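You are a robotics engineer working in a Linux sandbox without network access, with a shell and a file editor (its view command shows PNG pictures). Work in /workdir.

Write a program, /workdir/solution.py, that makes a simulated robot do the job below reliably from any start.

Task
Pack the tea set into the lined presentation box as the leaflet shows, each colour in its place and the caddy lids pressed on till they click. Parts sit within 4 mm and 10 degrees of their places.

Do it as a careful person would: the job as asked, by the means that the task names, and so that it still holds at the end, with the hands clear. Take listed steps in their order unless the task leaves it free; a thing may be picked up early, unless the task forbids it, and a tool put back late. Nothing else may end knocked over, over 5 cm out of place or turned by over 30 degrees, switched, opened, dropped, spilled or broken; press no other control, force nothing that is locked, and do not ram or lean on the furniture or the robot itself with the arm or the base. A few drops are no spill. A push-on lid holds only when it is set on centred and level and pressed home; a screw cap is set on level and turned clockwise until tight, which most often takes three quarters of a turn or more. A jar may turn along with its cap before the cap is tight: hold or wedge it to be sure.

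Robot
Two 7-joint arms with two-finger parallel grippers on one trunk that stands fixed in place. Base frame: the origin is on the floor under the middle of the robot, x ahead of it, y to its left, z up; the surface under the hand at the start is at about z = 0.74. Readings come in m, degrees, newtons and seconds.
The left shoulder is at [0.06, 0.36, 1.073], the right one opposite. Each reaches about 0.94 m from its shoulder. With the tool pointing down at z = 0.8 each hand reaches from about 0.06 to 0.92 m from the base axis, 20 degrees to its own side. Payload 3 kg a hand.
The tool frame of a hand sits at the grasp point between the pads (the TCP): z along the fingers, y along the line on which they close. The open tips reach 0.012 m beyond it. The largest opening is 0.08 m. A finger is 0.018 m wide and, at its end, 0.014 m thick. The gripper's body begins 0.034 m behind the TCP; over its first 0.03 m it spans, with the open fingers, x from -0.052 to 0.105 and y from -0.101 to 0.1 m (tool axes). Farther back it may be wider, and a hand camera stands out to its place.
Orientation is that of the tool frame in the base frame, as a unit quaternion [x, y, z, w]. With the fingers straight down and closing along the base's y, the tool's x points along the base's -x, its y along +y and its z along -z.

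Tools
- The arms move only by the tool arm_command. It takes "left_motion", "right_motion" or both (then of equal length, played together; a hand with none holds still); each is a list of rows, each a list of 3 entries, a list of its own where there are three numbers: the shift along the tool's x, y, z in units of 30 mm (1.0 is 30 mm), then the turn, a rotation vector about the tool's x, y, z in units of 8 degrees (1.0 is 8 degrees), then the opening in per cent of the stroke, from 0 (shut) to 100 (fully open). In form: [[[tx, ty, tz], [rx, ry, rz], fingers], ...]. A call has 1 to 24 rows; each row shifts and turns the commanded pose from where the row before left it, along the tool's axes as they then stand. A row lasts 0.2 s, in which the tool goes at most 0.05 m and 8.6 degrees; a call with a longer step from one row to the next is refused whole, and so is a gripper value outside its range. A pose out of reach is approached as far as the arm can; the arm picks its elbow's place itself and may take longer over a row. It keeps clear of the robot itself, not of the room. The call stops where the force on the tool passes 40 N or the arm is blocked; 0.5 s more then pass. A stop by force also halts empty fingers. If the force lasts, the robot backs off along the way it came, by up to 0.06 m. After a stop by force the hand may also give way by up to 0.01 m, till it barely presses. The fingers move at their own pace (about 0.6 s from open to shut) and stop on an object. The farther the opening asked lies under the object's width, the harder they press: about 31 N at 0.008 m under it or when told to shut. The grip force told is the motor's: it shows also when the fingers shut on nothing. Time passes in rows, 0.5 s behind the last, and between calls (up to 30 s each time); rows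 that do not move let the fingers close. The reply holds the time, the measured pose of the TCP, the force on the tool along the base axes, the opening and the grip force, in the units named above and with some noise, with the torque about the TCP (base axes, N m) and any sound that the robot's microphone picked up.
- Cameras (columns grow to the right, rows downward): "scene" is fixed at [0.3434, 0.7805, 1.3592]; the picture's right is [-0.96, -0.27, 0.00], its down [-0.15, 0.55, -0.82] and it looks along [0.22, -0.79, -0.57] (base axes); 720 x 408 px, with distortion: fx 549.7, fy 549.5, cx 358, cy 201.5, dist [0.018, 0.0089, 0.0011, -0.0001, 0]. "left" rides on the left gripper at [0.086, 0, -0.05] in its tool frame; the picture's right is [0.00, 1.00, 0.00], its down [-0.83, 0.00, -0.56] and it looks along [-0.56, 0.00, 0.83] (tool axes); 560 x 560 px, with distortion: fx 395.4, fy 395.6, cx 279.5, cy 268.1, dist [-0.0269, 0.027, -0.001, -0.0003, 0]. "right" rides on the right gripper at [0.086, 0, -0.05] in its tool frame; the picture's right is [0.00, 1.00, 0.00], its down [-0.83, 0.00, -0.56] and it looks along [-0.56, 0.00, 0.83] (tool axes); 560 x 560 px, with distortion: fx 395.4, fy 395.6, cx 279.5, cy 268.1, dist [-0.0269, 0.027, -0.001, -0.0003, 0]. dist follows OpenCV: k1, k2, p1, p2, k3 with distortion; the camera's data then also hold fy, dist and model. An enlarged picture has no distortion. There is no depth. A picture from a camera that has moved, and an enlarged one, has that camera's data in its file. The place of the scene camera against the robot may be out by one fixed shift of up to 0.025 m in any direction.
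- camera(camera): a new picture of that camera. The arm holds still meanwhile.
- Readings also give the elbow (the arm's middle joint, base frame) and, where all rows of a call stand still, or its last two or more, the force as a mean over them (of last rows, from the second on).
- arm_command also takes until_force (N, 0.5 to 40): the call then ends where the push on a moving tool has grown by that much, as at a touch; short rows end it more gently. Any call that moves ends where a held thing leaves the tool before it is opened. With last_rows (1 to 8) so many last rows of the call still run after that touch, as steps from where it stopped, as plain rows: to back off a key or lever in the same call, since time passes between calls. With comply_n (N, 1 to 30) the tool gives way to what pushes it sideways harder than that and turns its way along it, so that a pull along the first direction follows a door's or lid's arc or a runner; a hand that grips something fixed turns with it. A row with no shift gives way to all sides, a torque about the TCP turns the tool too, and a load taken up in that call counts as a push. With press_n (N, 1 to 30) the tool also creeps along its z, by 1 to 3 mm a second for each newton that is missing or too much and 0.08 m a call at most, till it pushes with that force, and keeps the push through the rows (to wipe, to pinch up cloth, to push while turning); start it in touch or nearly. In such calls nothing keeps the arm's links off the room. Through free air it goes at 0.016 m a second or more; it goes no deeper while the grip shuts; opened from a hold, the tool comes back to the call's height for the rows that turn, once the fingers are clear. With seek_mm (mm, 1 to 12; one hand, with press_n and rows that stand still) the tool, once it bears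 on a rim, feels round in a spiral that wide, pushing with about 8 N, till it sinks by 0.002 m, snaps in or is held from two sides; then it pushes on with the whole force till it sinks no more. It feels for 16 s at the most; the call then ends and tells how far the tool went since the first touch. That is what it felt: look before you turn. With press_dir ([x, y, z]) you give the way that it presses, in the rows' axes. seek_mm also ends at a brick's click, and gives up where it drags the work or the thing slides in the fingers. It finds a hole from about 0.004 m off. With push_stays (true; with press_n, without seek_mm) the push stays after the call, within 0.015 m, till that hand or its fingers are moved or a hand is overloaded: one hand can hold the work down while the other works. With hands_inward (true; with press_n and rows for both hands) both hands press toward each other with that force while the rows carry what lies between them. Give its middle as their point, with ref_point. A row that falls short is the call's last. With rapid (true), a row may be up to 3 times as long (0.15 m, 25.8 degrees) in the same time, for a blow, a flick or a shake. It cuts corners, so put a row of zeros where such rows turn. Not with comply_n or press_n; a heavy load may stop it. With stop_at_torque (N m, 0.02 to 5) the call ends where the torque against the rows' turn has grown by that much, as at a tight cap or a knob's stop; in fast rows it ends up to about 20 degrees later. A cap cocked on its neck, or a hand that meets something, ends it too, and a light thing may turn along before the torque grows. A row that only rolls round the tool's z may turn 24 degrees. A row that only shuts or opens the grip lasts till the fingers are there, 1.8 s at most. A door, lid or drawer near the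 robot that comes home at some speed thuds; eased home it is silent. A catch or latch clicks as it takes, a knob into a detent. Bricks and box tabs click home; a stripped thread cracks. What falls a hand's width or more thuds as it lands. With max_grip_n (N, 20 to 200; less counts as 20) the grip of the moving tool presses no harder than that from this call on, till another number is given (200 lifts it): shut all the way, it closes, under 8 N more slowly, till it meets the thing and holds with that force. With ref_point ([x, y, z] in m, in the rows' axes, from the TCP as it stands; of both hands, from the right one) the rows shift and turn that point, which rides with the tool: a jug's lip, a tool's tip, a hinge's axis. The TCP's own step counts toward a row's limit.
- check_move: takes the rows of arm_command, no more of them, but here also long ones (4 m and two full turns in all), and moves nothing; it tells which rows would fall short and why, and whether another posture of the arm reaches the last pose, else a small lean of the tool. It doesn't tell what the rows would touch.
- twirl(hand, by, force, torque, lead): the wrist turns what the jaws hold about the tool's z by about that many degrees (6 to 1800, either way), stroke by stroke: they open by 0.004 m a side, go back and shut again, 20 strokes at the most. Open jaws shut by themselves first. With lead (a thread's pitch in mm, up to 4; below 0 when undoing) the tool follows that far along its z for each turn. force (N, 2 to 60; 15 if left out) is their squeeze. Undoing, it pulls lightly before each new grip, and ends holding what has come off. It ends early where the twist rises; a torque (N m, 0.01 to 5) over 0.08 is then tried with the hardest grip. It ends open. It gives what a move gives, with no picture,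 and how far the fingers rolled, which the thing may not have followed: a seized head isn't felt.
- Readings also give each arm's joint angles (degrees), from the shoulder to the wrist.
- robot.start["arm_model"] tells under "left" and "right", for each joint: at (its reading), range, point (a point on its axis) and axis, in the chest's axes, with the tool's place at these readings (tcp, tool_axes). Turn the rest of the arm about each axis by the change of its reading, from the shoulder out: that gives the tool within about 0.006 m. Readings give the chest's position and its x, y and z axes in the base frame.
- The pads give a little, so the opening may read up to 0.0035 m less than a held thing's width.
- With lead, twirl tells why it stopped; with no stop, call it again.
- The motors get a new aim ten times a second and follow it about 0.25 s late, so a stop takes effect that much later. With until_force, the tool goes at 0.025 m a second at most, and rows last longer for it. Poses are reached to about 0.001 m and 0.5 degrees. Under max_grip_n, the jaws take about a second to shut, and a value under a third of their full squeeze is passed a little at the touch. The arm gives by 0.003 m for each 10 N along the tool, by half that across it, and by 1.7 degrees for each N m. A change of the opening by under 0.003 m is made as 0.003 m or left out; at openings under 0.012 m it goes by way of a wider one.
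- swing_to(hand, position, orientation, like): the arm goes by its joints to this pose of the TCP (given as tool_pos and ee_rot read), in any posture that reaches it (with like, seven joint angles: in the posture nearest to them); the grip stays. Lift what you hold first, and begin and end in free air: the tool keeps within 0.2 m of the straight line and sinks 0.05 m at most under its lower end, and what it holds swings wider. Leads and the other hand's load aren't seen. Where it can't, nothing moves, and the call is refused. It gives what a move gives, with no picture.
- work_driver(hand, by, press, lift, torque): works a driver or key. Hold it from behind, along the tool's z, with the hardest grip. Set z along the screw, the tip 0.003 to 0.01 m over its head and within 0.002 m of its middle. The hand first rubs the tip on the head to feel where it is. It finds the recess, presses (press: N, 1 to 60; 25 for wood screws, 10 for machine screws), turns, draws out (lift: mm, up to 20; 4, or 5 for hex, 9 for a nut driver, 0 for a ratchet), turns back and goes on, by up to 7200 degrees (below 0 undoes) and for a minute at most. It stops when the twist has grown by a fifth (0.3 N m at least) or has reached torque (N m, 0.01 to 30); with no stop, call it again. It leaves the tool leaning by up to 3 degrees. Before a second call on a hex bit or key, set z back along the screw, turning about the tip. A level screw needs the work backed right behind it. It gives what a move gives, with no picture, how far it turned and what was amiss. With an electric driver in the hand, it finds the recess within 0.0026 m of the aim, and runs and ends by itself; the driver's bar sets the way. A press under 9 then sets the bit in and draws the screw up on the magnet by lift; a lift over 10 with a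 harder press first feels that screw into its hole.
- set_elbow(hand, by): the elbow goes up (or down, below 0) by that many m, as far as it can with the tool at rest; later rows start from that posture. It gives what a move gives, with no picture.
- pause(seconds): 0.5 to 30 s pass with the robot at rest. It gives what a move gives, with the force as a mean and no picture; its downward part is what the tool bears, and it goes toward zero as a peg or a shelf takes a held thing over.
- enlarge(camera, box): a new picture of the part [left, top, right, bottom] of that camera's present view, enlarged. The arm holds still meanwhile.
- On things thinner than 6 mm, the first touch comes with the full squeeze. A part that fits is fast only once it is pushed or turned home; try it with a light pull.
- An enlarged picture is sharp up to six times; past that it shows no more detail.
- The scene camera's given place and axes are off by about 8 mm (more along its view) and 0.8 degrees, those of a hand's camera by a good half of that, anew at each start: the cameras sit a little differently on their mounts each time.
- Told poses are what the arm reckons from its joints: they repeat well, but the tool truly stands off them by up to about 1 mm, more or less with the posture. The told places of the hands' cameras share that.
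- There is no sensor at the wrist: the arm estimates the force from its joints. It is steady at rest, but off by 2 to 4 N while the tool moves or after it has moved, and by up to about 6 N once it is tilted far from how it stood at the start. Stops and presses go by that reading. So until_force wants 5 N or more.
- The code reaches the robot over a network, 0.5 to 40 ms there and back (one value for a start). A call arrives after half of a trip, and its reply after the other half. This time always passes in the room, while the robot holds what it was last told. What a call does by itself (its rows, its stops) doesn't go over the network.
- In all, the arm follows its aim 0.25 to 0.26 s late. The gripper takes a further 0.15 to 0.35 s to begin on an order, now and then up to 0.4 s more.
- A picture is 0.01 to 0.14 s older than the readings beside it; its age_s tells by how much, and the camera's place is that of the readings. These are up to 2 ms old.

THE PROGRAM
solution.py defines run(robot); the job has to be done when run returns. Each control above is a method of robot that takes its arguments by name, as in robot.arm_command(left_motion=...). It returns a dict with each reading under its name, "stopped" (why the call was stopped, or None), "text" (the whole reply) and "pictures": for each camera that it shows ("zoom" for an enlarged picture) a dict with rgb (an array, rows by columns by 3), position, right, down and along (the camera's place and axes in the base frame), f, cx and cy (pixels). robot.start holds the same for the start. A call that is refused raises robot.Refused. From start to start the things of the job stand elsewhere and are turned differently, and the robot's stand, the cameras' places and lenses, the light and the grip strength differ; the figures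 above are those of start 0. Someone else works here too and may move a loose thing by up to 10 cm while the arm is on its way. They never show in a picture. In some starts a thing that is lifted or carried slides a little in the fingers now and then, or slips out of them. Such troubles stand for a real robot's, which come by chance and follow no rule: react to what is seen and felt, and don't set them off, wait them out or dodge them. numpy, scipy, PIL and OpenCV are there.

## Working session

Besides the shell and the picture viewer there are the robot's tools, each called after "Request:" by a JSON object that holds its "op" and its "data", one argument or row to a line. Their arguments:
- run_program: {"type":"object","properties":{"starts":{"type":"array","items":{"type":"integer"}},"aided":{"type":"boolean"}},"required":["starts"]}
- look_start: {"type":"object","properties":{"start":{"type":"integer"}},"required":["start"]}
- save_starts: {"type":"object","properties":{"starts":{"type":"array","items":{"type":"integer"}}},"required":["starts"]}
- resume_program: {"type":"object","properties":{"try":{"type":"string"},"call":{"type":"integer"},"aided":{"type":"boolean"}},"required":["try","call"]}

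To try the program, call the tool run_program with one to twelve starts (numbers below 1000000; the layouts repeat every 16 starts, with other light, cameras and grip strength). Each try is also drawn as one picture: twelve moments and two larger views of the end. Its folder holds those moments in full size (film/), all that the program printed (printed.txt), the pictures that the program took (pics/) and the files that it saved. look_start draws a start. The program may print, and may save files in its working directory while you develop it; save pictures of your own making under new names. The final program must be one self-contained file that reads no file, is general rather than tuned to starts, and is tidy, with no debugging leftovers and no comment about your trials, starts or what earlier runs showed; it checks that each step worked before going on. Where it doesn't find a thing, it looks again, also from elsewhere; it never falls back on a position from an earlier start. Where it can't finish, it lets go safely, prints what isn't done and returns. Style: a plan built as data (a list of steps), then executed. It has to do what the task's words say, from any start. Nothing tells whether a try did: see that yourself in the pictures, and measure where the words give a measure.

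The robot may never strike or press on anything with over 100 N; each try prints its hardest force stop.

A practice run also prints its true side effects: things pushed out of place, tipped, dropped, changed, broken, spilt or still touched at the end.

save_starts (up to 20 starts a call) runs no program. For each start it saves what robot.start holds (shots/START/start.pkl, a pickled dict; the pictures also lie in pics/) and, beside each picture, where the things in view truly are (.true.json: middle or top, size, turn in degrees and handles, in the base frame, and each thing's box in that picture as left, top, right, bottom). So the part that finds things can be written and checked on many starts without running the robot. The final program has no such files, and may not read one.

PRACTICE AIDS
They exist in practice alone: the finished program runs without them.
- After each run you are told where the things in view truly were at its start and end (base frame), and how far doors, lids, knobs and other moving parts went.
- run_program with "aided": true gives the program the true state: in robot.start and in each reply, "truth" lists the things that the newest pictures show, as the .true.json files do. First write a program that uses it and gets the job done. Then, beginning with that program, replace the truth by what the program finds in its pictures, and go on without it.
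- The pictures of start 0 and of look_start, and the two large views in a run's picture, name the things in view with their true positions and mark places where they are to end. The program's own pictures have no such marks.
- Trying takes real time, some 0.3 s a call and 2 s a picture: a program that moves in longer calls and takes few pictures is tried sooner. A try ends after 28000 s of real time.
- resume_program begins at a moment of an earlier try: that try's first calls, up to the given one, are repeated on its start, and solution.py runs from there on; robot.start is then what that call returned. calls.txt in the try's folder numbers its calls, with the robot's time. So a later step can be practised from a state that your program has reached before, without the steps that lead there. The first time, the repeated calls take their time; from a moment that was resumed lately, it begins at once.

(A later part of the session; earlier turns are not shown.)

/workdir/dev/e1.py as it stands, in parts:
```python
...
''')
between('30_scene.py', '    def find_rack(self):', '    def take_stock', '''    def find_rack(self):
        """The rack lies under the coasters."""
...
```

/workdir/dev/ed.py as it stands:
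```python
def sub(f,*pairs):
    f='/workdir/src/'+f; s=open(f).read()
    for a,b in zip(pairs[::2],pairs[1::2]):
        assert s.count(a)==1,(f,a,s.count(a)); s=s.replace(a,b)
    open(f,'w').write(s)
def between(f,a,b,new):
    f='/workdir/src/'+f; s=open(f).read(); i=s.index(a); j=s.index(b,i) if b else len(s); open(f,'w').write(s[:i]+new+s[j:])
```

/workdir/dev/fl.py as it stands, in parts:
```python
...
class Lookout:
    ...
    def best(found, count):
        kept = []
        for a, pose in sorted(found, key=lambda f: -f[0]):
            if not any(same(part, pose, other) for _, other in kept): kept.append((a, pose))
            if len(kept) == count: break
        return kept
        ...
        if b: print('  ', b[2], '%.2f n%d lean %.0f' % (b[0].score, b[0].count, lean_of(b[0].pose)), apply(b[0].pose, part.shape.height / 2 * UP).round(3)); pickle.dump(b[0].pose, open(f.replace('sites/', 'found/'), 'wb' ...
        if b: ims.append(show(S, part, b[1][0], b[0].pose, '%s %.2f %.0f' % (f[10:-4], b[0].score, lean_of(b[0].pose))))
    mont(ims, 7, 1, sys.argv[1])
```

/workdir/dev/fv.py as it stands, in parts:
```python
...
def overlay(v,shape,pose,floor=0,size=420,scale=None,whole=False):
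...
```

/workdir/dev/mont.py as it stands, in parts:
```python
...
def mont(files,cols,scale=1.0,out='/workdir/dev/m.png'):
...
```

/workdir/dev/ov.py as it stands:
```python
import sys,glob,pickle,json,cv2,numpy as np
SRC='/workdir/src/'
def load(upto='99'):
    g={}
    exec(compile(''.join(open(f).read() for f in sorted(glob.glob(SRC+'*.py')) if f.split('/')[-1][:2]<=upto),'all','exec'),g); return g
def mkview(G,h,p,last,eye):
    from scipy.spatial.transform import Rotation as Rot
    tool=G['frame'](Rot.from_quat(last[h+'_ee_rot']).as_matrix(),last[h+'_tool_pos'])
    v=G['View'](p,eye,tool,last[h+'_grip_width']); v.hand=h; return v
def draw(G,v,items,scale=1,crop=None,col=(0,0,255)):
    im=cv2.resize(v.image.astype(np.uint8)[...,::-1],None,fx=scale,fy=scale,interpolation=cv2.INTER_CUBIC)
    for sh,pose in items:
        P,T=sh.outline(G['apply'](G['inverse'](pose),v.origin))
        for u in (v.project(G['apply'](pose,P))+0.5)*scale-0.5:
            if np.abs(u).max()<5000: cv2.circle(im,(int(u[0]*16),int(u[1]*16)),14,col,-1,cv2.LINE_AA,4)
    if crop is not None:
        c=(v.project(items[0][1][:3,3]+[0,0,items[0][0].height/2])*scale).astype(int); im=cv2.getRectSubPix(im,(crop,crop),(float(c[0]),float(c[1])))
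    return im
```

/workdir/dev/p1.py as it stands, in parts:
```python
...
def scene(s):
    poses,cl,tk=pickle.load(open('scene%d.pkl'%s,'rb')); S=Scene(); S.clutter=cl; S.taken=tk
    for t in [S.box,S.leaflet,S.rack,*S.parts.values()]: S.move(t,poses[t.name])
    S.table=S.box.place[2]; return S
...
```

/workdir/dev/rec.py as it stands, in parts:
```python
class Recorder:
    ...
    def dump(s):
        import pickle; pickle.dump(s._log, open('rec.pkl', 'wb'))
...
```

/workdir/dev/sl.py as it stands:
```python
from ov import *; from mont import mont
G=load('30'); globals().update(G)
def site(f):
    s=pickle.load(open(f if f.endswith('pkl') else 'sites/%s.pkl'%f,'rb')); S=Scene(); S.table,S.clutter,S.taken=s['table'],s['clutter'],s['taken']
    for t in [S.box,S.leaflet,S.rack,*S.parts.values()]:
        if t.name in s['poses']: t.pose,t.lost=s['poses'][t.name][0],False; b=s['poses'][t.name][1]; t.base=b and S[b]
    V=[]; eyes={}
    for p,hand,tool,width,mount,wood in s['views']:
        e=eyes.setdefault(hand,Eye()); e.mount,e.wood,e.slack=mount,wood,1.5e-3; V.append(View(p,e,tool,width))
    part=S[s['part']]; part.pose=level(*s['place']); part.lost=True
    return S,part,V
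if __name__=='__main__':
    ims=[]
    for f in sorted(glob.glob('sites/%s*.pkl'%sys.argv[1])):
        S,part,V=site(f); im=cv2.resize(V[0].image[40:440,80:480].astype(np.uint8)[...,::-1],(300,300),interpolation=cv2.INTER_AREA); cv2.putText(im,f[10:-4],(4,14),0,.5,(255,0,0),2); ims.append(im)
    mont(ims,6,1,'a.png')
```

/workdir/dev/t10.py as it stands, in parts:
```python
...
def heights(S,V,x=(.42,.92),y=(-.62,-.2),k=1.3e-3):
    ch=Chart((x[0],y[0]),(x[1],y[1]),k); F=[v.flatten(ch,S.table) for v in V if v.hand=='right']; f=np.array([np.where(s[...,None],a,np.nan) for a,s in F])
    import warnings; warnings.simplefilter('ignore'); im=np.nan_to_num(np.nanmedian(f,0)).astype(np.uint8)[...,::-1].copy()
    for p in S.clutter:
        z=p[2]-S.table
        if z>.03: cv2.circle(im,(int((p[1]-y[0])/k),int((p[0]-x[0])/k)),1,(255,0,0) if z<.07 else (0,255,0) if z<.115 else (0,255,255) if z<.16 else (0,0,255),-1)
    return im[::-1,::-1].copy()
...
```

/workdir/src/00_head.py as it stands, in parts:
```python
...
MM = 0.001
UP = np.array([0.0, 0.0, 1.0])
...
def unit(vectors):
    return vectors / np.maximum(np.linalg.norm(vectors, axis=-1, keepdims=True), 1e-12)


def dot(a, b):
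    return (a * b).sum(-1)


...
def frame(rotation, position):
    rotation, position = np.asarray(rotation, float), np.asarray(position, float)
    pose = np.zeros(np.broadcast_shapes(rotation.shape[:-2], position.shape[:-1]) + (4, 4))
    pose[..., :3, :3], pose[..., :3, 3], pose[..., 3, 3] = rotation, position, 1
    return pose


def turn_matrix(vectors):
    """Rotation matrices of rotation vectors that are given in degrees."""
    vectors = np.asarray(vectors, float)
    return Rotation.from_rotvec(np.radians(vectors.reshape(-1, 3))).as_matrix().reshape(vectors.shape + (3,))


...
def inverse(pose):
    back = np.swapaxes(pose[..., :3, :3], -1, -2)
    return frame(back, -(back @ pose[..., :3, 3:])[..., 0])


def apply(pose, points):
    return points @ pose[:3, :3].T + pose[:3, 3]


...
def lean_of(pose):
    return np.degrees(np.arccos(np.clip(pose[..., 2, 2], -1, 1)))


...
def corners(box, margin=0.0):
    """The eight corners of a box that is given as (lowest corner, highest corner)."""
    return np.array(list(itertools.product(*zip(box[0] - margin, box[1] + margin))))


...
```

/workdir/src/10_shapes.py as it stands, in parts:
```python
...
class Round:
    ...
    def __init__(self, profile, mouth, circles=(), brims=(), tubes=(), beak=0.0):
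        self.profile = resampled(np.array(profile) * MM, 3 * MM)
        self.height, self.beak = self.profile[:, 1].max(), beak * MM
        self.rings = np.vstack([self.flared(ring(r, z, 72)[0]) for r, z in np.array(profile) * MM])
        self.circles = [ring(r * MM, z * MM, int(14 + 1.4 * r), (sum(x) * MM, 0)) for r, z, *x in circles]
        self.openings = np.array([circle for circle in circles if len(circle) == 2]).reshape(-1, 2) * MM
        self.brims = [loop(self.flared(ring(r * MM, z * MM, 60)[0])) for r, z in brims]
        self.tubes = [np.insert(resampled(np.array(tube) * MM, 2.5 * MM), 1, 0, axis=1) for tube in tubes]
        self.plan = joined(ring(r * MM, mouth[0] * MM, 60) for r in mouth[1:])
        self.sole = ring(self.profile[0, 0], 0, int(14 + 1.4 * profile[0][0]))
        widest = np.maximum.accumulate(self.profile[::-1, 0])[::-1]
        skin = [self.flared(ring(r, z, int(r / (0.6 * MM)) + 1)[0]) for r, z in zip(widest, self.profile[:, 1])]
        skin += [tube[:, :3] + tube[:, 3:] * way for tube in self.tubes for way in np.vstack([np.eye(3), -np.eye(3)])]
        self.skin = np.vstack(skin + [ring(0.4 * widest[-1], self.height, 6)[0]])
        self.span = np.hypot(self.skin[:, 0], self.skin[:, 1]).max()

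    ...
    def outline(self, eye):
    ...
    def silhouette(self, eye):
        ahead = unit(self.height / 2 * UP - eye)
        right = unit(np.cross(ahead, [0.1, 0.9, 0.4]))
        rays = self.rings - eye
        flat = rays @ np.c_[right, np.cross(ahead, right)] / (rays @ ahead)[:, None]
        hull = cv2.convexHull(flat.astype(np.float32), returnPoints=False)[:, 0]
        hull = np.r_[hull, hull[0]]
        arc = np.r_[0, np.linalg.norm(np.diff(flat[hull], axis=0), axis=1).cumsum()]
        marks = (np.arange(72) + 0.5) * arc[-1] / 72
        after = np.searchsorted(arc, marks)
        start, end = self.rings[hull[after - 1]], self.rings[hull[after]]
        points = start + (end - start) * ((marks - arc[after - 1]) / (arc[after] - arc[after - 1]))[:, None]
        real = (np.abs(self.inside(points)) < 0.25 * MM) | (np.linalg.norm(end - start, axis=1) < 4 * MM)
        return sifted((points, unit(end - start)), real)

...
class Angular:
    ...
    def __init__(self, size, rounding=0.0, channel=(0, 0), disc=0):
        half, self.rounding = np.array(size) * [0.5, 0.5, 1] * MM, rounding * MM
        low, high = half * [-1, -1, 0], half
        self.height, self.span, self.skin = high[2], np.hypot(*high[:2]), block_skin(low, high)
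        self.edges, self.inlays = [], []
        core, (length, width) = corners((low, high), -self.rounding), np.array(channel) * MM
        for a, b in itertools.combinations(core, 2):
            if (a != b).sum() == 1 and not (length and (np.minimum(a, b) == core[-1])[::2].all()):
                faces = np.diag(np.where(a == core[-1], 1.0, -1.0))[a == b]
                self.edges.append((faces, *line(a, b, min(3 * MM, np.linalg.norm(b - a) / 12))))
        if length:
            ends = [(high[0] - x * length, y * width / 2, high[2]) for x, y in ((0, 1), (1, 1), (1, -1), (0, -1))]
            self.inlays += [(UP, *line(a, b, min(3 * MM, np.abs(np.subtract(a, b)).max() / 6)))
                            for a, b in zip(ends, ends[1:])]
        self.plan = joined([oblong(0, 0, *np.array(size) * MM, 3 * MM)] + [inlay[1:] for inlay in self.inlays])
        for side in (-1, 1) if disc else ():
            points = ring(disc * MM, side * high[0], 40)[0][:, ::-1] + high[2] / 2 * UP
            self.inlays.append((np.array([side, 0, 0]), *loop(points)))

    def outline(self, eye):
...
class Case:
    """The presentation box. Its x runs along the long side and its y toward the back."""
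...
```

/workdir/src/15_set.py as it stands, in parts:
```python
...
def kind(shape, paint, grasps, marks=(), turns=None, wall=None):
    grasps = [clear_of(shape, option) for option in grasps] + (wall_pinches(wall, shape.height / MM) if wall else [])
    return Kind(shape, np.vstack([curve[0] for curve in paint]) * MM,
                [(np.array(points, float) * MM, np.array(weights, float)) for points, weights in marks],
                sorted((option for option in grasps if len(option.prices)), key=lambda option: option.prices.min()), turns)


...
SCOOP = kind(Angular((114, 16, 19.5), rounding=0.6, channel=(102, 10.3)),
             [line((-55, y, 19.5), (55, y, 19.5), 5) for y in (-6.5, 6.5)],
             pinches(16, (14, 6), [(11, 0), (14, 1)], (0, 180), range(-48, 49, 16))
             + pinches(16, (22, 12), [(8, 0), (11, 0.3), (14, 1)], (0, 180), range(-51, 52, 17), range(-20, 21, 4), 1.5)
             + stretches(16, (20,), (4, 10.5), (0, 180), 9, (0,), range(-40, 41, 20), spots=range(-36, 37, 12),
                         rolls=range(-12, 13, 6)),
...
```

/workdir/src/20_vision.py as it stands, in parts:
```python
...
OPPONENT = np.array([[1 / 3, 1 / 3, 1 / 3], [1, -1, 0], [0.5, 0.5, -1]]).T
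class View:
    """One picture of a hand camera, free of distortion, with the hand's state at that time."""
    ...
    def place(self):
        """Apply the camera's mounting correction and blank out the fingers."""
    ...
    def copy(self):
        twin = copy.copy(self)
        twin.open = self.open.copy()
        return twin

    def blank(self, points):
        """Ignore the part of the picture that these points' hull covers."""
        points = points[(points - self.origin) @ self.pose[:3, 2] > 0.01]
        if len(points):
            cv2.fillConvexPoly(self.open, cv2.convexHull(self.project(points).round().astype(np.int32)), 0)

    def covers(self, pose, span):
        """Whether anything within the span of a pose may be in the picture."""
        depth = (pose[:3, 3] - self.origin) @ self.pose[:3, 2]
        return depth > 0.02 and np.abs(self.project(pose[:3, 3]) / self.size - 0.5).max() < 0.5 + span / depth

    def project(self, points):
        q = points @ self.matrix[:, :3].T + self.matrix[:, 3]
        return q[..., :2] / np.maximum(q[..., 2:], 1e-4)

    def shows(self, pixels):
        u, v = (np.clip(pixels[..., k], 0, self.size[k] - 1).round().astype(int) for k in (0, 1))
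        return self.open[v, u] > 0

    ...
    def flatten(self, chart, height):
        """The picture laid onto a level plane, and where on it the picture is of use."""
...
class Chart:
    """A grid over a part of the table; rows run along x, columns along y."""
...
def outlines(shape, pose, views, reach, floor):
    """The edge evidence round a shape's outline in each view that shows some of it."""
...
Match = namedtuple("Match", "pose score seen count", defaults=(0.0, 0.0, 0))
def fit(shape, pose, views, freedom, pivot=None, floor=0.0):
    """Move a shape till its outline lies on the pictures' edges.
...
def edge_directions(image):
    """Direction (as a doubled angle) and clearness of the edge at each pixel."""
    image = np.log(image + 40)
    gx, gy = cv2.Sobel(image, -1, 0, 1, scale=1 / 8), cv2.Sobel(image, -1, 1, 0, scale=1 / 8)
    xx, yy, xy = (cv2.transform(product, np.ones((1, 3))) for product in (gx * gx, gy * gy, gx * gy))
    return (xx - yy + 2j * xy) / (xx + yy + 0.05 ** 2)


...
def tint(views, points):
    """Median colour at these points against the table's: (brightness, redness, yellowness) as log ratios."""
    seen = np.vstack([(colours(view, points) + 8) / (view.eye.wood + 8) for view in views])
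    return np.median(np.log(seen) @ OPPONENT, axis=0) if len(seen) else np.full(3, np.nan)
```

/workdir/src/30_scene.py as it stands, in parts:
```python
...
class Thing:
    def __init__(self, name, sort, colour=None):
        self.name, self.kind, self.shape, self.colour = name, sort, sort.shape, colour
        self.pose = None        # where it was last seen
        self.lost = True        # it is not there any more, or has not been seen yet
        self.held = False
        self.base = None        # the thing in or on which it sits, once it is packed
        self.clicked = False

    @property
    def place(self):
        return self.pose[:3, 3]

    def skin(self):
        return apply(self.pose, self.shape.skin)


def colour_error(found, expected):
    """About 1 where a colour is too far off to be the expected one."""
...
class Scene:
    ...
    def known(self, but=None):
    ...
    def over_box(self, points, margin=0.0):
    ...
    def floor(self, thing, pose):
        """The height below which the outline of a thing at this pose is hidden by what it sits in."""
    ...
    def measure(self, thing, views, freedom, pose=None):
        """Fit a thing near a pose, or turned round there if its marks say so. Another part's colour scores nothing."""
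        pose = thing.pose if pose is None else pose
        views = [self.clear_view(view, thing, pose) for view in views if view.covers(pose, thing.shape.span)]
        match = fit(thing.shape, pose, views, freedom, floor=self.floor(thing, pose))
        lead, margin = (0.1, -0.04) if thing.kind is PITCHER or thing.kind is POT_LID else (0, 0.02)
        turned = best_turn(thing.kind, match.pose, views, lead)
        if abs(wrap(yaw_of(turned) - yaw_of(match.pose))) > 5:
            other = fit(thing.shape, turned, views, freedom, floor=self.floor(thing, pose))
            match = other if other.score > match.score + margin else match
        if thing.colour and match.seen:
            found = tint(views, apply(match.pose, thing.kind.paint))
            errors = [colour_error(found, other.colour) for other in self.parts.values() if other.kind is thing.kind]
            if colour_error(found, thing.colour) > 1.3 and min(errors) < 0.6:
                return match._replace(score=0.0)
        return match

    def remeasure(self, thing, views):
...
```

View /workdir/dev/a.png

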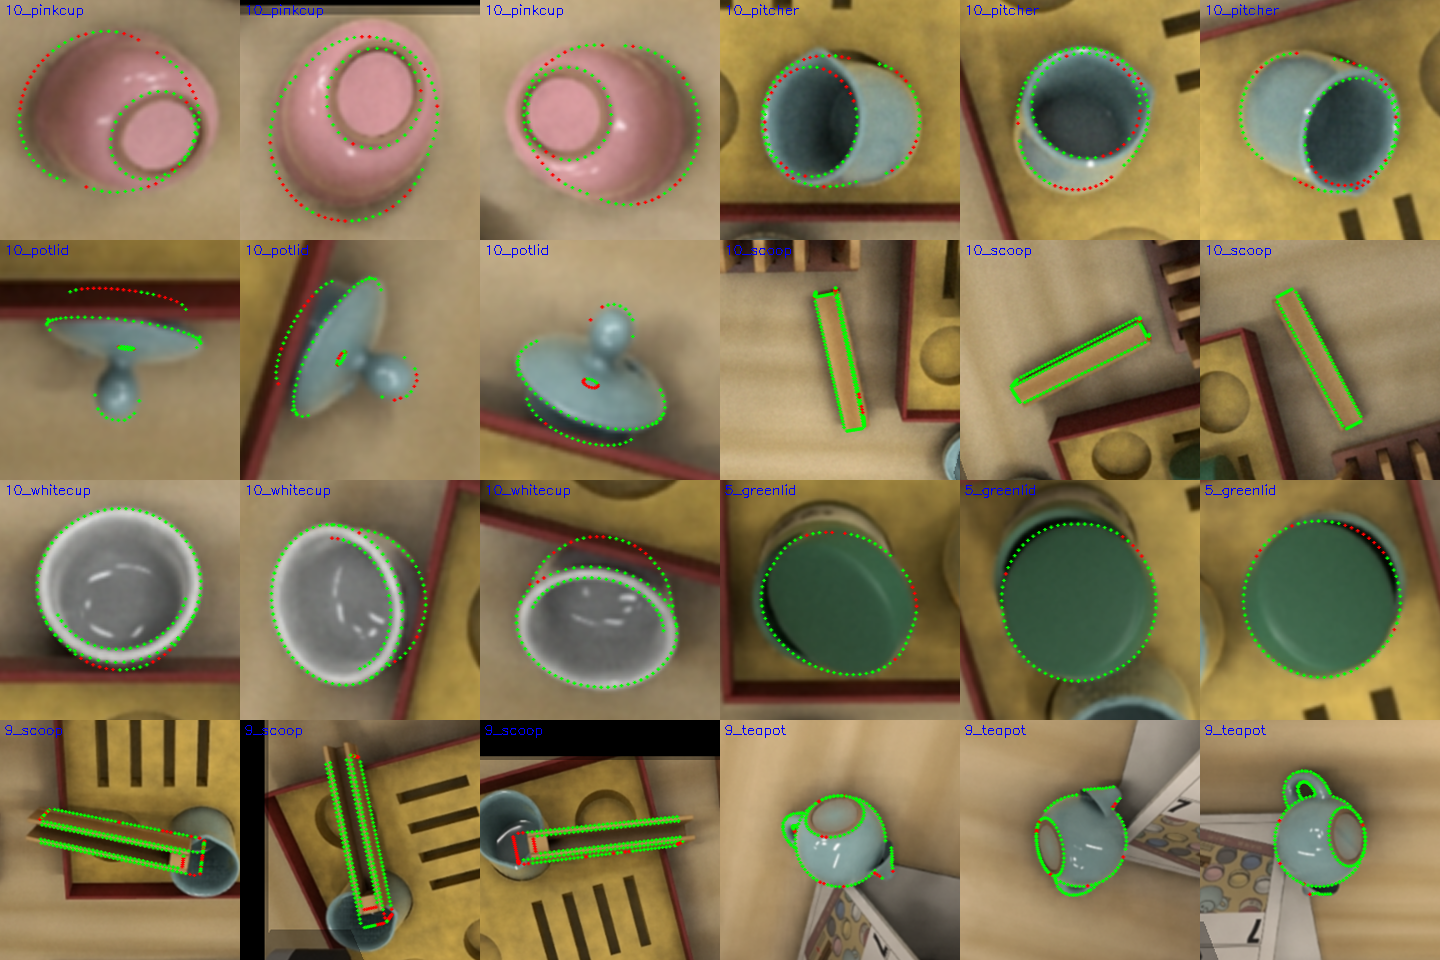

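```bash
cd /workdir/dev; export OMP_NUM_THREADS=1 OPENBLAS_NUM_THREADS=1; cat > lab.py <<'E'
from sl import *
FIX={'10_coaster4':(.69,-.127,.778),'10_pinkcup':(.663,.259,.754),'10_pitcher':(.695,-.06,.781),'10_yellowcup':(.549,.128,.769),'5_greencup':(.545,.208,.754),'5_pinkcup':(.689,.184,.759),
 '13_coaster3':(.618,-.25,.775),'13_coaster4':(.612,-.216,.759),'9_coaster1':(.701,-.145,.783),'9_scoop':(.678,-.032,.797)}
KNOWN={'10_coaster4':[('coaster 3','10_coaster3')],'13_coaster3':[('coaster 2','13_coaster2')],'13_coaster4':[('coaster 2','13_coaster2')],'9_coaster1':[('scoop','9_scoop')],'9_coaster2':[('scoop','9_scoop')],'5_coaster2':[('scoop','5_scoop')],'5_coaster4':[('scoop','5_scoop')],'10_coaster1':[('scoop','10_scoop')],'10_coaster3':[('scoop','10_scoop')]}
NAMES=[f[10:-4] for f in sorted(glob.glob('sites/024*.pkl'))]
def labelled(n):
    S,part,V=site('024-'+n); c=np.array(FIX[n]) if n in FIX else apply(pickle.load(open('found0/024-%s.pkl'%n,'rb')),part.shape.height/2*UP)
    for a,b in KNOWN.get(n,[]): S[a].pose,S[a].lost=pickle.load(open('found0/024-%s.pkl'%b,'rb')),False
    return S,part,V,c
E
cp -r found found0; cat > pt.py <<'E'
from lab import *
def mk(tol,ew,power,dw,sig):
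  def patches(S, part, views, area):
    chart = Chart(*area, 4 * MM); heights = S.table + np.arange(10, 65, 12) * MM; colour=part.colour
    totals, counts = np.zeros((2, len(heights), *chart.shape), np.float32)
    for view in views:
        view = view.copy()
        for other in S.known(but=part):
            if other is S.leaflet or other.colour == part.colour: view.blank(other.skin())
        hue=np.log((view.image + 8) / (view.eye.wood + 8)) @ OPPONENT
        def p(c,s): e=(hue-c)/s; return np.exp(-dot(e,e))
        own=p(colour,[0.8, 0.1 + 0.3 * abs(colour[1]), 0.14])
        L=own if tol==0 else own/(own+p((0,0,0),[.8,.1,.14])*3+p((-.1,.04,.4),[.8,.1,.14])*3+0.15) if tol==1 else own/(own+p((0,0,0),[.8,.1,.14])*3+0.15)
        E=cv2.blur(np.abs(edge_directions(view.image)), (9, 9))
        view.image = (L*(E*2)**ew * view.open).astype(np.float32)
        for k, height in enumerate(heights):
            flat, seen = view.flatten(chart, height); seen=cv2.GaussianBlur(seen.astype(np.float32),(0,0),sig)
            totals[k] += seen * (cv2.GaussianBlur(flat, (0, 0), sig)/(seen+.1))**power; counts[k] += seen
    votes = (totals / (counts + 0.5))**(.5/power)
    places = chart.places(*np.indices(chart.shape))
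    worth = votes.max(0) - dw * np.linalg.norm(places - part.place[:2], axis=2)
    worth -= 0.3 * (cKDTree(S.taken).query(places)[0] < 12 * MM)
    for _ in range(10):
        k = np.unravel_index(worth.argmax(), worth.shape)
        yield np.r_[places[k], heights[votes[:, k[0], k[1]].argmax()]]
        worth[np.linalg.norm(places - places[k], axis=2) < 0.035] = -9
  return patches
D=[labelled(n) for n in NAMES]
print('dist',np.sort([np.linalg.norm((c-p.place)[:2]) for S,p,V,c in D]).round(3))
for args in eval(sys.argv[1]):
    f=mk(*args); R=[]
    for S,part,V,c in D:
        R.append(next((k for k,s in enumerate(f(S,part,V[:3],(part.place[:2]-.17,part.place[:2]+.17))) if np.abs(s-c).max()<(.026 if part.kind is not SCOOP else .04)),12))
    print(args,'mean %.2f'%np.mean(R),{n:r for n,r in zip(NAMES,R) if r>1},flush=True)
E
(python3 pt.py "[(0,0,.5,1,3),(1,0,.5,1,3),(1,.5,.5,1,3),(1,1,.5,1,3)]" > o1.txt &) ; python3 pt.py "[(2,.5,.5,1,3),(2,1,.25,1,3),(1,.5,.25,1,3),(1,.5,.5,2,3)]"; sleep 3; tail -4 o1.txt
```

```text
dist [0.    0.001 0.001 0.001 0.001 0.002 0.002 0.005 0.006 0.007 0.008 0.023
 0.025 0.025 0.034 0.035 0.044 0.048 0.049 0.057 0.062 0.065 0.067 0.067
 0.078 0.08  0.082 0.085 0.093 0.093 0.094 0.099 0.104 0.114 0.115 0.12
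 0.129 0.135 0.16  0.175]
(2, 0.5, 0.5, 1, 3) mean 2.35 {'10_coaster1': 6, '10_coaster4': 12, '10_greencaddy': 3, '10_greencup': 3, '10_pitcher': 12, '10_potlid': 2, '10_yellowcup': 12, '13_coaster2': 2, '13_coaster4': 5, '5_greenlid': 6, '5_redcaddy': 6, '9_coaster1': 12, '9_coaster2': 2, '9_scoop': 7, '9_yellowcup': 2}
(2, 1, 0.25, 1, 3) mean 2.08 {'10_coaster1': 2, '10_coaster3': 3, '10_greencaddy': 3, '10_pitcher': 12, '10_yellowcup': 12, '13_coaster2': 2, '13_coaster4': 2, '5_greenlid': 5, '5_redcaddy': 7, '5_teapot': 12, '9_coaster1': 12, '9_scoop': 4, '9_teapot': 2}
(1, 0.5, 0.25, 1, 3) mean 1.43 {'10_greencaddy': 3, '10_greencup': 2, '10_pitcher': 12, '10_potlid': 2, '10_yellowcup': 12, '5_greenlid': 5, '5_redcaddy': 6, '9_coaster1': 12}
(1, 0.5, 0.5, 2, 3) mean 1.48 {'10_coaster4': 5, '10_greencaddy': 2, '10_pitcher': 12, '10_potlid': 3, '10_yellowcup': 12, '5_greenlid': 12, '5_redcaddy': 5, '9_coaster1': 2, '9_scoop': 4}
(0, 0, 0.5, 1, 3) mean 2.40 {'10_coaster1': 4, '10_coaster4': 12, '10_greencup': 9, '10_pinkcup': 12, '10_potlid': 3, '10_yellowcup': 12, '13_coaster3': 2, '5_blackcup': 3, '5_coaster2': 2, '5_redcaddy': 2, '9_coaster1': 12, '9_scoop': 7, '9_yellowcup': 12}
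(1, 0, 0.5, 1, 3) mean 1.23 {'10_coaster4': 8, '10_greencup': 5, '10_potlid': 4, '10_yellowcup': 12, '5_redcaddy': 2, '9_scoop': 2, '9_yellowcup': 12}
(1, 0.5, 0.5, 1, 3) mean 1.20 {'10_coaster4': 3, '10_greencaddy': 3, '10_greencup': 3, '10_pitcher': 12, '10_potlid': 2, '10_yellowcup': 12, '5_greenlid': 6, '5_redcaddy': 6}
(1, 1, 0.5, 1, 3) mean 1.48 {'10_coaster4': 2, '10_greencaddy': 3, '10_pitcher': 12, '10_yellowcup': 12, '5_greenlid': 7, '5_redcaddy': 7, '5_teapot': 12}
```

```bash
cd /workdir/dev; export OMP_NUM_THREADS=1 OPENBLAS_NUM_THREADS=1; sed -i 's/np.abs(s-c).max()<(.026 if/np.abs(s-c)[:2].max()<(.029 if/; s/^print(.dist.*//' pt.py; (python3 pt.py "[(1,0,.5,1,3),(1,0,.5,1,4),(1,0.25,.5,1,4),(1,.5,.5,1,4)]" > o1.txt &) ; python3 pt.py "[(1,0,.5,1.5,4),(1,0.25,.25,1.5,4),(1,.25,.5,1.5,5),(1,0,.25,1,5)]"; sleep 3; tail -4 o1.txt
```

```text
(1, 0, 0.5, 1.5, 4) mean 1.12 {'10_greencup': 8, '10_potlid': 6, '10_yellowcup': 12, '5_redcaddy': 5, '9_coaster1': 3, '9_scoop': 7}
(1, 0.25, 0.25, 1.5, 4) mean 1.07 {'10_greencaddy': 2, '10_greencup': 4, '10_potlid': 4, '10_yellowcup': 12, '5_redcaddy': 6, '9_coaster1': 6, '9_scoop': 6}
(1, 0.25, 0.5, 1.5, 5) mean 1.27 {'10_greencaddy': 2, '10_greencup': 8, '10_potlid': 7, '10_yellowcup': 12, '5_redcaddy': 8, '9_coaster1': 5, '9_scoop': 6}
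(1, 0, 0.25, 1, 5) mean 1.50 {'10_coaster4': 2, '10_greencaddy': 3, '10_greencup': 12, '10_potlid': 7, '10_yellowcup': 12, '5_blackcup': 3, '5_redcaddy': 4, '9_coaster1': 9, '9_scoop': 6}
(1, 0, 0.5, 1, 3) mean 0.78 {'10_coaster4': 2, '10_greencup': 5, '10_potlid': 4, '10_yellowcup': 12, '5_redcaddy': 2, '9_scoop': 2}
(1, 0, 0.5, 1, 4) mean 1.15 {'10_coaster4': 2, '10_greencaddy': 2, '10_greencup': 12, '10_potlid': 5, '10_yellowcup': 12, '5_redcaddy': 3, '9_scoop': 4, '9_yellowcup': 2}
(1, 0.25, 0.5, 1, 4) mean 0.88 {'10_coaster4': 2, '10_greencaddy': 2, '10_greencup': 5, '10_potlid': 5, '10_yellowcup': 12, '5_redcaddy': 5, '9_scoop': 2}
(1, 0.5, 0.5, 1, 4) mean 0.85 {'10_greencaddy': 2, '10_greencup': 4, '10_potlid': 5, '10_yellowcup': 12, '5_greenlid': 2, '5_redcaddy': 6}
```

```bash
cd /workdir/dev; export OMP_NUM_THREADS=1 OPENBLAS_NUM_THREADS=1; cat > ../src/35_strays.py <<'E'
# ---------------------------------------------------------------------------
# Finding a part that has been moved or has fallen, however it lies
# ---------------------------------------------------------------------------

LINING_TINT = (-0.1, 0.04, 0.4)


def likeness(view, colour):
    """How much more each pixel looks like this colour than like the table or the lining, from 0 to 1."""
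    hue = np.log((view.image + 8) / (view.eye.wood + 8)) @ OPPONENT
    own, wood, lining = (np.exp(-(((hue - other) / [0.8, 0.1 + 0.3 * abs(other[1]), 0.14]) ** 2).sum(2))
                         for other in (colour, (0, 0, 0), LINING_TINT))
    return np.float32(view.open * own / (own + 3 * (wood + lining) + 0.15))


class Lookout:
    """A blurred piece of a view, which tells for many places at once how well a shape would fit there."""
    PIXEL, REACH, HALF = 2 * MM, 28, 80

    def __init__(self, view, places, colour):
        self.view, self.centre = view, view.project(places.mean(0))
        self.zoom = np.linalg.norm(view.origin - places.mean(0)) / view.lens[0, 0] / self.PIXEL
        field = edge_directions(view.image) * view.open
        warp = np.c_[self.zoom * np.eye(2), self.HALF - self.zoom * self.centre]
        layers = [cv2.warpAffine(cv2.GaussianBlur(np.float32(layer), (0, 0), 0.75 / self.zoom), warp,
                                 (2 * self.HALF + 1,) * 2) for layer in (field.real, field.imag, likeness(view, colour))]
        self.windows = np.lib.stride_tricks.sliding_window_view(np.array(layers), (2 * self.REACH + 1,) * 2, (1, 2))
        self.shifts = self.pixels(places, self.REACH)

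    def pixels(self, points, limit):
        """Rows and columns of points, counted from `limit` short of the centre."""
        return ((self.view.project(points) - self.centre) * self.zoom + limit).round().clip(0, 2 * limit).astype(int).T[::-1]

    def answer(self, shape, pose, body):
        """The evidence of edges and colour for the shape, once it is shifted from the centre to each place."""
        points, tangents = (column[::2] for column in shape.outline(apply(inverse(pose), self.view.origin)))
        points, tangents = apply(pose, points), tangents @ pose[:3, :3].T
        direction = ((unit(self.view.project(points + 1e-4 * tangents) - self.view.project(points))) @ [1j, 1]) ** 2
        rows, columns = self.pixels(points, self.HALF - self.REACH)
        edges = np.tensordot(np.float32([direction.real, direction.imag]), self.windows[:2, rows, columns], 2)
        rows, columns = self.pixels(apply(pose, body), self.HALF - self.REACH)
        return (0.2 * self.windows[2, rows, columns].mean(0) - edges / (len(points) + 40))[tuple(self.shifts)]


def tumbles(part, views, spot, ground):
    """Rough poses for a part near a spot: the likeliest few that are upright, on the side and upside down."""
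    steps = np.arange(-30, 31, 2.4) * MM
    places = np.stack(np.meshgrid(steps + spot[0], steps + spot[1], np.arange(2, 76, 2.4) * MM + ground), -1).reshape(-1, 3)
    lookouts, centre = [Lookout(view, places, part.colour) for view in views], part.shape.height / 2 * UP
    chance = np.random.default_rng(0)
    body, middle = centre + 0.75 * (chance.choice(part.shape.skin, 24) - centre), places.mean(0)

    def placed(turn):
        answer = sum(lookout.answer(part.shape, frame(turn, middle - turn @ centre), body) for lookout in lookouts)
        answer[places[:, 2] + ((part.shape.hull - centre) @ turn[2]).min() < ground - 4 * MM] = 0
        return answer.max(), frame(turn, places[answer.argmax()] - turn @ centre)

    def likeliest(found, count):
        kept = {}
        for _, pose in sorted(found, key=lambda pair: -pair[0]):
            like = kept.setdefault(lean_of(pose) // 60, [])
            if len(like) < count and not any(same_pose(part, pose, other) for other in like):
                like.append(pose)
        return sum(kept.values(), [])

    turns = Rotation.random(1200 if part.kind.turns else 250, random_state=0).as_matrix()
    found = likeliest(map(placed, turns), 6)
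    found = [placed(turn @ pose[:3, :3]) for pose in found for turn in turn_matrix(chance.normal(size=(24, 3)) * 8)]
    return likeliest(found, 4)


def same_pose(part, pose, other):
    centre, cosines = part.shape.height / 2 * UP, (pose[:3, :3] * other[:3, :3]).sum(0)
    return (np.linalg.norm(apply(pose, centre) - apply(other, centre)) < 6 * MM and cosines[2] > 0.96
            and (cosines[0] > 0.9 or not part.kind.turns))


def patches(scene, part, views, area):
    """Spots that show the part's colour where no known thing does, the clearest and nearest first."""
    chart, heights = Chart(*area, 4 * MM), scene.table + np.arange(10, 65, 12) * MM
    totals, counts = np.zeros((2, len(heights), *chart.shape))
    for view in map(View.copy, views):
        for other in scene.known(but=part):
            if other is scene.leaflet or other.colour == part.colour:
                view.blank(other.skin())
        view.image = likeness(view, part.colour)
        for total, count, height in zip(totals, counts, heights):
            flat, seen = (cv2.GaussianBlur(np.float32(layer), (0, 0), 3) for layer in view.flatten(chart, height))
            total += seen * np.sqrt(flat / (seen + 0.1))
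            count += seen
    places, worth = chart.places(*np.indices(chart.shape)), (totals / (counts + 0.5)).max(0)
    worth[worth < 0.2] = -np.inf
    if part.pose is not None:
        worth -= np.linalg.norm(places - part.middle[:2], axis=2) + 0.3 * (cKDTree(scene.taken).query(places)[0] < 12 * MM)
    while np.isfinite(worth.max()):
        spot = places.reshape(-1, 2)[worth.argmax()]
        yield np.r_[spot, scene.table + 0.025]
        worth[np.linalg.norm(places - spot, axis=2) < 0.033] = -np.inf


def pin_down(scene, part, views, spot):
    """The pose near a spot at which the part explains most of the edges that no known thing does."""
    views = sorted((view for view in views if view.covers(frame(np.eye(3), spot), 0) and view.shows(view.project(spot))),
                   key=lambda view: np.linalg.norm(view.origin - spot))[:4]
    if len(views) < 2:
        return Match(None)
    views, centre = [view.copy() for view in views], part.shape.height / 2 * UP
    for view, other in itertools.product(views, scene.known(but=part)):
        if other is not scene.rack and view.covers(other.pose, other.shape.span):
            view.strike(other.shape, other.pose, scene.floor(other, other.pose))
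    matches = [Match(None)]
    for pose in tumbles(part, views, spot, scene.table + scene.over_box(spot, -0.03) * Case.FLOOR):
        for shift, turn in ((2.5 * MM, 7), (1.5 * MM, 4)):
            middle, axes = apply(pose, centre), pose[:3, :3].T[:3 if part.kind.turns else 2]
            freedom = [*shift * np.eye(3, 6), *np.c_[0 * axes, np.radians(turn) * axes]]
            match = fit(part.shape, pose, views, freedom, middle, scene.over_box(middle) * (scene.table + Case.LINING))
            pose = match.pose
        sunk = apply(pose, part.shape.hull)[:, 2].min() < scene.table + scene.over_box(middle, -0.01) * Case.FLOOR - 4 * MM
        clutter = part.pose is not None and cKDTree(scene.taken).query(middle[:2])[0] < 6 * MM
        if not (sunk or clutter or match.seen < 0.9 or scene.mistaken(part, pose, views)):
            matches.append(match)
    return max(matches, key=lambda match: (match.score - 0.55) * match.count)
E
python3 - <<'E'
from ed import *
sub('20_vision.py','''    def covers(self, pose, span):''','''    def strike(self, shape, pose, floor):
        """Ignore the edges of a shape at this pose."""
        for edges in outlines(shape, pose, [self], 0, floor):
            along = edges.across[:, None, ::-1] * [[-3, 3], [3, -3]]
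            cv2.polylines(self.open, (edges.pixels[:, None] + along).round().astype(np.int32), False, 0, 2)

    def covers(self, pose, span):''')
sub('10_shapes.py','''        self.rings = np.vstack(''','''        self.hull = np.vstack(''','rays = self.rings - eye','rays = self.hull - eye',
'''        hull = cv2.convexHull(flat.astype(np.float32), returnPoints=False)[:, 0]
        hull = np.r_[hull, hull[0]]
        arc = np.r_[0, np.linalg.norm(np.diff(flat[hull], axis=0), axis=1).cumsum()]''','''        rim = cv2.convexHull(flat.astype(np.float32), returnPoints=False)[:, 0]
        rim = np.r_[rim, rim[0]]
        arc = np.r_[0, np.linalg.norm(np.diff(flat[rim], axis=0), axis=1).cumsum()]''',
'self.rings[hull[after - 1]], self.rings[hull[after]]','self.hull[rim[after - 1]], self.hull[rim[after]]',
'''        self.edges, self.inlays = [], []
''','''        self.hull, self.edges, self.inlays = corners((low, high)), [], []
''')
sub('30_scene.py','''        if thing.colour and match.seen:
            found = tint(views, apply(match.pose, thing.kind.paint))
            errors = [colour_error(found, other.colour) for other in self.parts.values() if other.kind is thing.kind]
            if colour_error(found, thing.colour) > 1.3 and min(errors) < 0.6:
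                return match._replace(score=0.0)
        return match
''','''        return match._replace(score=0.0) if match.seen and self.mistaken(thing, match.pose, views) else match

    def mistaken(self, thing, pose, views):
        """Whether the views show another part's colour at this pose."""
        if not thing.colour:
            return False
        found = tint(views, apply(pose, thing.kind.paint))
        errors = [colour_error(found, other.colour) for other in self.parts.values() if other.kind is thing.kind]
        return colour_error(found, thing.colour) > 1.3 and min(errors) < 0.6
''','''    def skin(self):
''','''    @property
    def middle(self):
        return apply(self.pose, self.shape.height / 2 * UP)

    def skin(self):
''')
E
sed -i "s/G=load('30')/G=load('35')/" sl.py
cat > f2.py <<'E'
from lab import *
from fv import overlay
import time
def show(part, v, pose, label):
    sh = copy.copy(part.shape); sh.span *= 1.3; im = overlay(v, sh, pose, 0, 200); cv2.putText(im, label, (4, 14), 0, .42, (255, 0, 0), 1); return im
if __name__=='__main__':
  ims=[]
  for n in [n for n in NAMES if any(n.startswith(a) for a in sys.argv[2:])]:
    S,part,V,c=labelled(n); t=time.time(); out=[]; ce=part.shape.height/2*UP; best=Match(None)
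    for k,spot in enumerate(itertools.islice(patches(S,part,V[:3],(part.place[:2]-.2,part.place[:2]+.2)),8)):
        m=pin_down(S,part,V[:3],spot)
        if m.score: out.append('%d:%.2f/%d/%.0f%s'%(k,m.score,m.count,lean_of(m.pose),'*'*int(np.linalg.norm(apply(m.pose,ce)-c)<.02)))
        if m.score>best.score: best=m
        if m.score>.8: break
    m=pin_down(S,part,V,apply(best.pose,ce)) if best.score else best
    if m.score: ims.append(show(part,V[0],m.pose,'%s %.2f %.0f'%(n,m.score,lean_of(m.pose)))); pickle.dump(m.pose,open('found/024-%s.pkl'%n,'wb'))
    print(n,*out,'=>',m.score and '%.2f/%d/%.0f err %.1f'%(m.score,m.count,lean_of(m.pose),np.linalg.norm(apply(m.pose,ce)-c)*1e3),'%.0fs'%(time.time()-t),flush=True)
  mont(ims,8,1,sys.argv[1])
E
(timeout 1500 python3 f2.py b.png 9 13 > o2.txt 2>&1 &); timeout 575 python3 f2.py c.png 5 10 > o1.txt 2>&1; cat o1.txt o2.txt
```

```text
10_coaster1 0:0.85/476/90* => 0.83/596/90 err 0.6 27s
10_coaster3 0:0.87/338/94* => 0.89/450/90 err 0.6 22s
10_coaster4 2:0.72/273/171 3:0.88/353/65* => 0.86/449/67 err 0.9 48s
10_greencaddy 0:0.80/277/143 => 0.67/348/138 err 73.6 7s
10_greencup 0:0.72/299/157 5:0.70/354/24 => 0.76/416/3 err 101.1 26s
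10_pinkcup 0:0.60/304/170* 1:0.63/294/163* 2:0.71/205/166* 3:0.72/205/166* 4:0.58/294/163* 5:0.60/304/170* => 0.60/304/169 err 3.2 27s
10_pitcher 0:0.90/238/39* => 0.90/352/39 err 1.1 16s
10_potlid 0:0.71/155/40 1:0.67/152/121 2:0.85/177/55* => 0.81/257/55 err 0.8 36s
10_scoop 0:0.94/572/91* => 0.85/703/90 err 2.3 26s
10_whitecup 0:0.92/331/26* => 0.91/418/26 err 0.4 7s
10_yellowcup 3:0.57/145/168 6:0.56/143/170 => 0.0 29s
5_blackcup 0:0.93/298/6* => 0.83/422/5 err 2.4 6s
5_bluecup 0:0.85/240/74* => 0.82/311/74 err 3.0 7s
5_coaster2 0:0.90/357/91* => 0.86/590/91 err 0.7 23s
5_coaster4 0:0.87/419/88* => 0.86/551/90 err 1.9 20s
5_greencup 0:0.76/284/125* 2:0.61/236/88 7:0.76/302/6* => 0.65/392/150 err 6.3 25s
5_greenlid 0:0.95/87/37* => 0.91/142/37 err 1.1 7s
5_pinkcup 0:0.91/301/35* => 0.84/288/35 err 2.4 6s
5_pitcher 0:0.88/167/1* => 0.79/250/1 err 2.0 15s
5_redcaddy 1:0.81/340/88* => 0.85/401/89 err 1.3 9s
5_scoop 0:0.70/460/12 1:0.91/520/11* => 0.92/747/11 err 0.7 36s
5_teapot 0:0.87/451/76* => 0.84/609/76 err 1.8 42s
5_whitecup 0:0.98/96/1* => 0.92/204/1 err 0.5 9s
13_coaster2 0:0.86/223/91* => 0.83/405/91 err 1.1 24s
13_coaster3 0:0.90/414/0* => 0.88/712/90 err 12.7 29s
13_coaster4 0:0.88/464/86* => 0.87/543/90 err 0.5 23s
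13_pinkcup 0:0.98/87/4* => 0.70/190/11 err 3.2 7s
13_redcaddy 0:0.88/258/90* => 0.85/325/90 err 0.9 9s
13_teapot 0:0.71/455/161* 1:0.80/464/161* => 0.77/611/161 err 0.8 51s
13_whitecup 0:0.99/101/2* => 0.95/206/1 err 0.2 8s
9_blackcup 0:0.67/95/119* 3:0.71/115/3* 4:0.65/98/105* 6:0.72/105/3* => 0.92/119/7 err 1.3 26s
9_coaster1 1:0.90/312/90* => 0.87/371/13 err 1.1 29s
9_coaster2 0:0.90/397/166* => 0.89/526/14 err 0.3 22s
9_greencaddy 1:0.83/351/90* => 0.83/384/90 err 0.2 11s
9_greencup 0:0.78/345/5* 1:0.78/348/7* 3:0.70/305/146* 4:0.76/354/14* 5:0.76/342/4* 7:0.68/355/24* => 0.80/452/4 err 0.5 30s
9_pinkcup 0:0.90/330/42* => 0.88/430/42 err 2.0 9s
9_scoop 0:0.83/152/51 => 0.57/372/77 err 153.2 23s
9_strainer 0:0.82/309/180* => 0.79/412/179 err 0.3 8s
9_teapot 0:0.72/480/108* 1:0.87/451/109* => 0.75/582/103 err 0.5 48s
9_yellowcup 0:0.59/78/158* 1:0.65/131/45* 3:0.77/107/36* 4:0.78/109/37* => 0.76/177/10 err 1.1 27s
```

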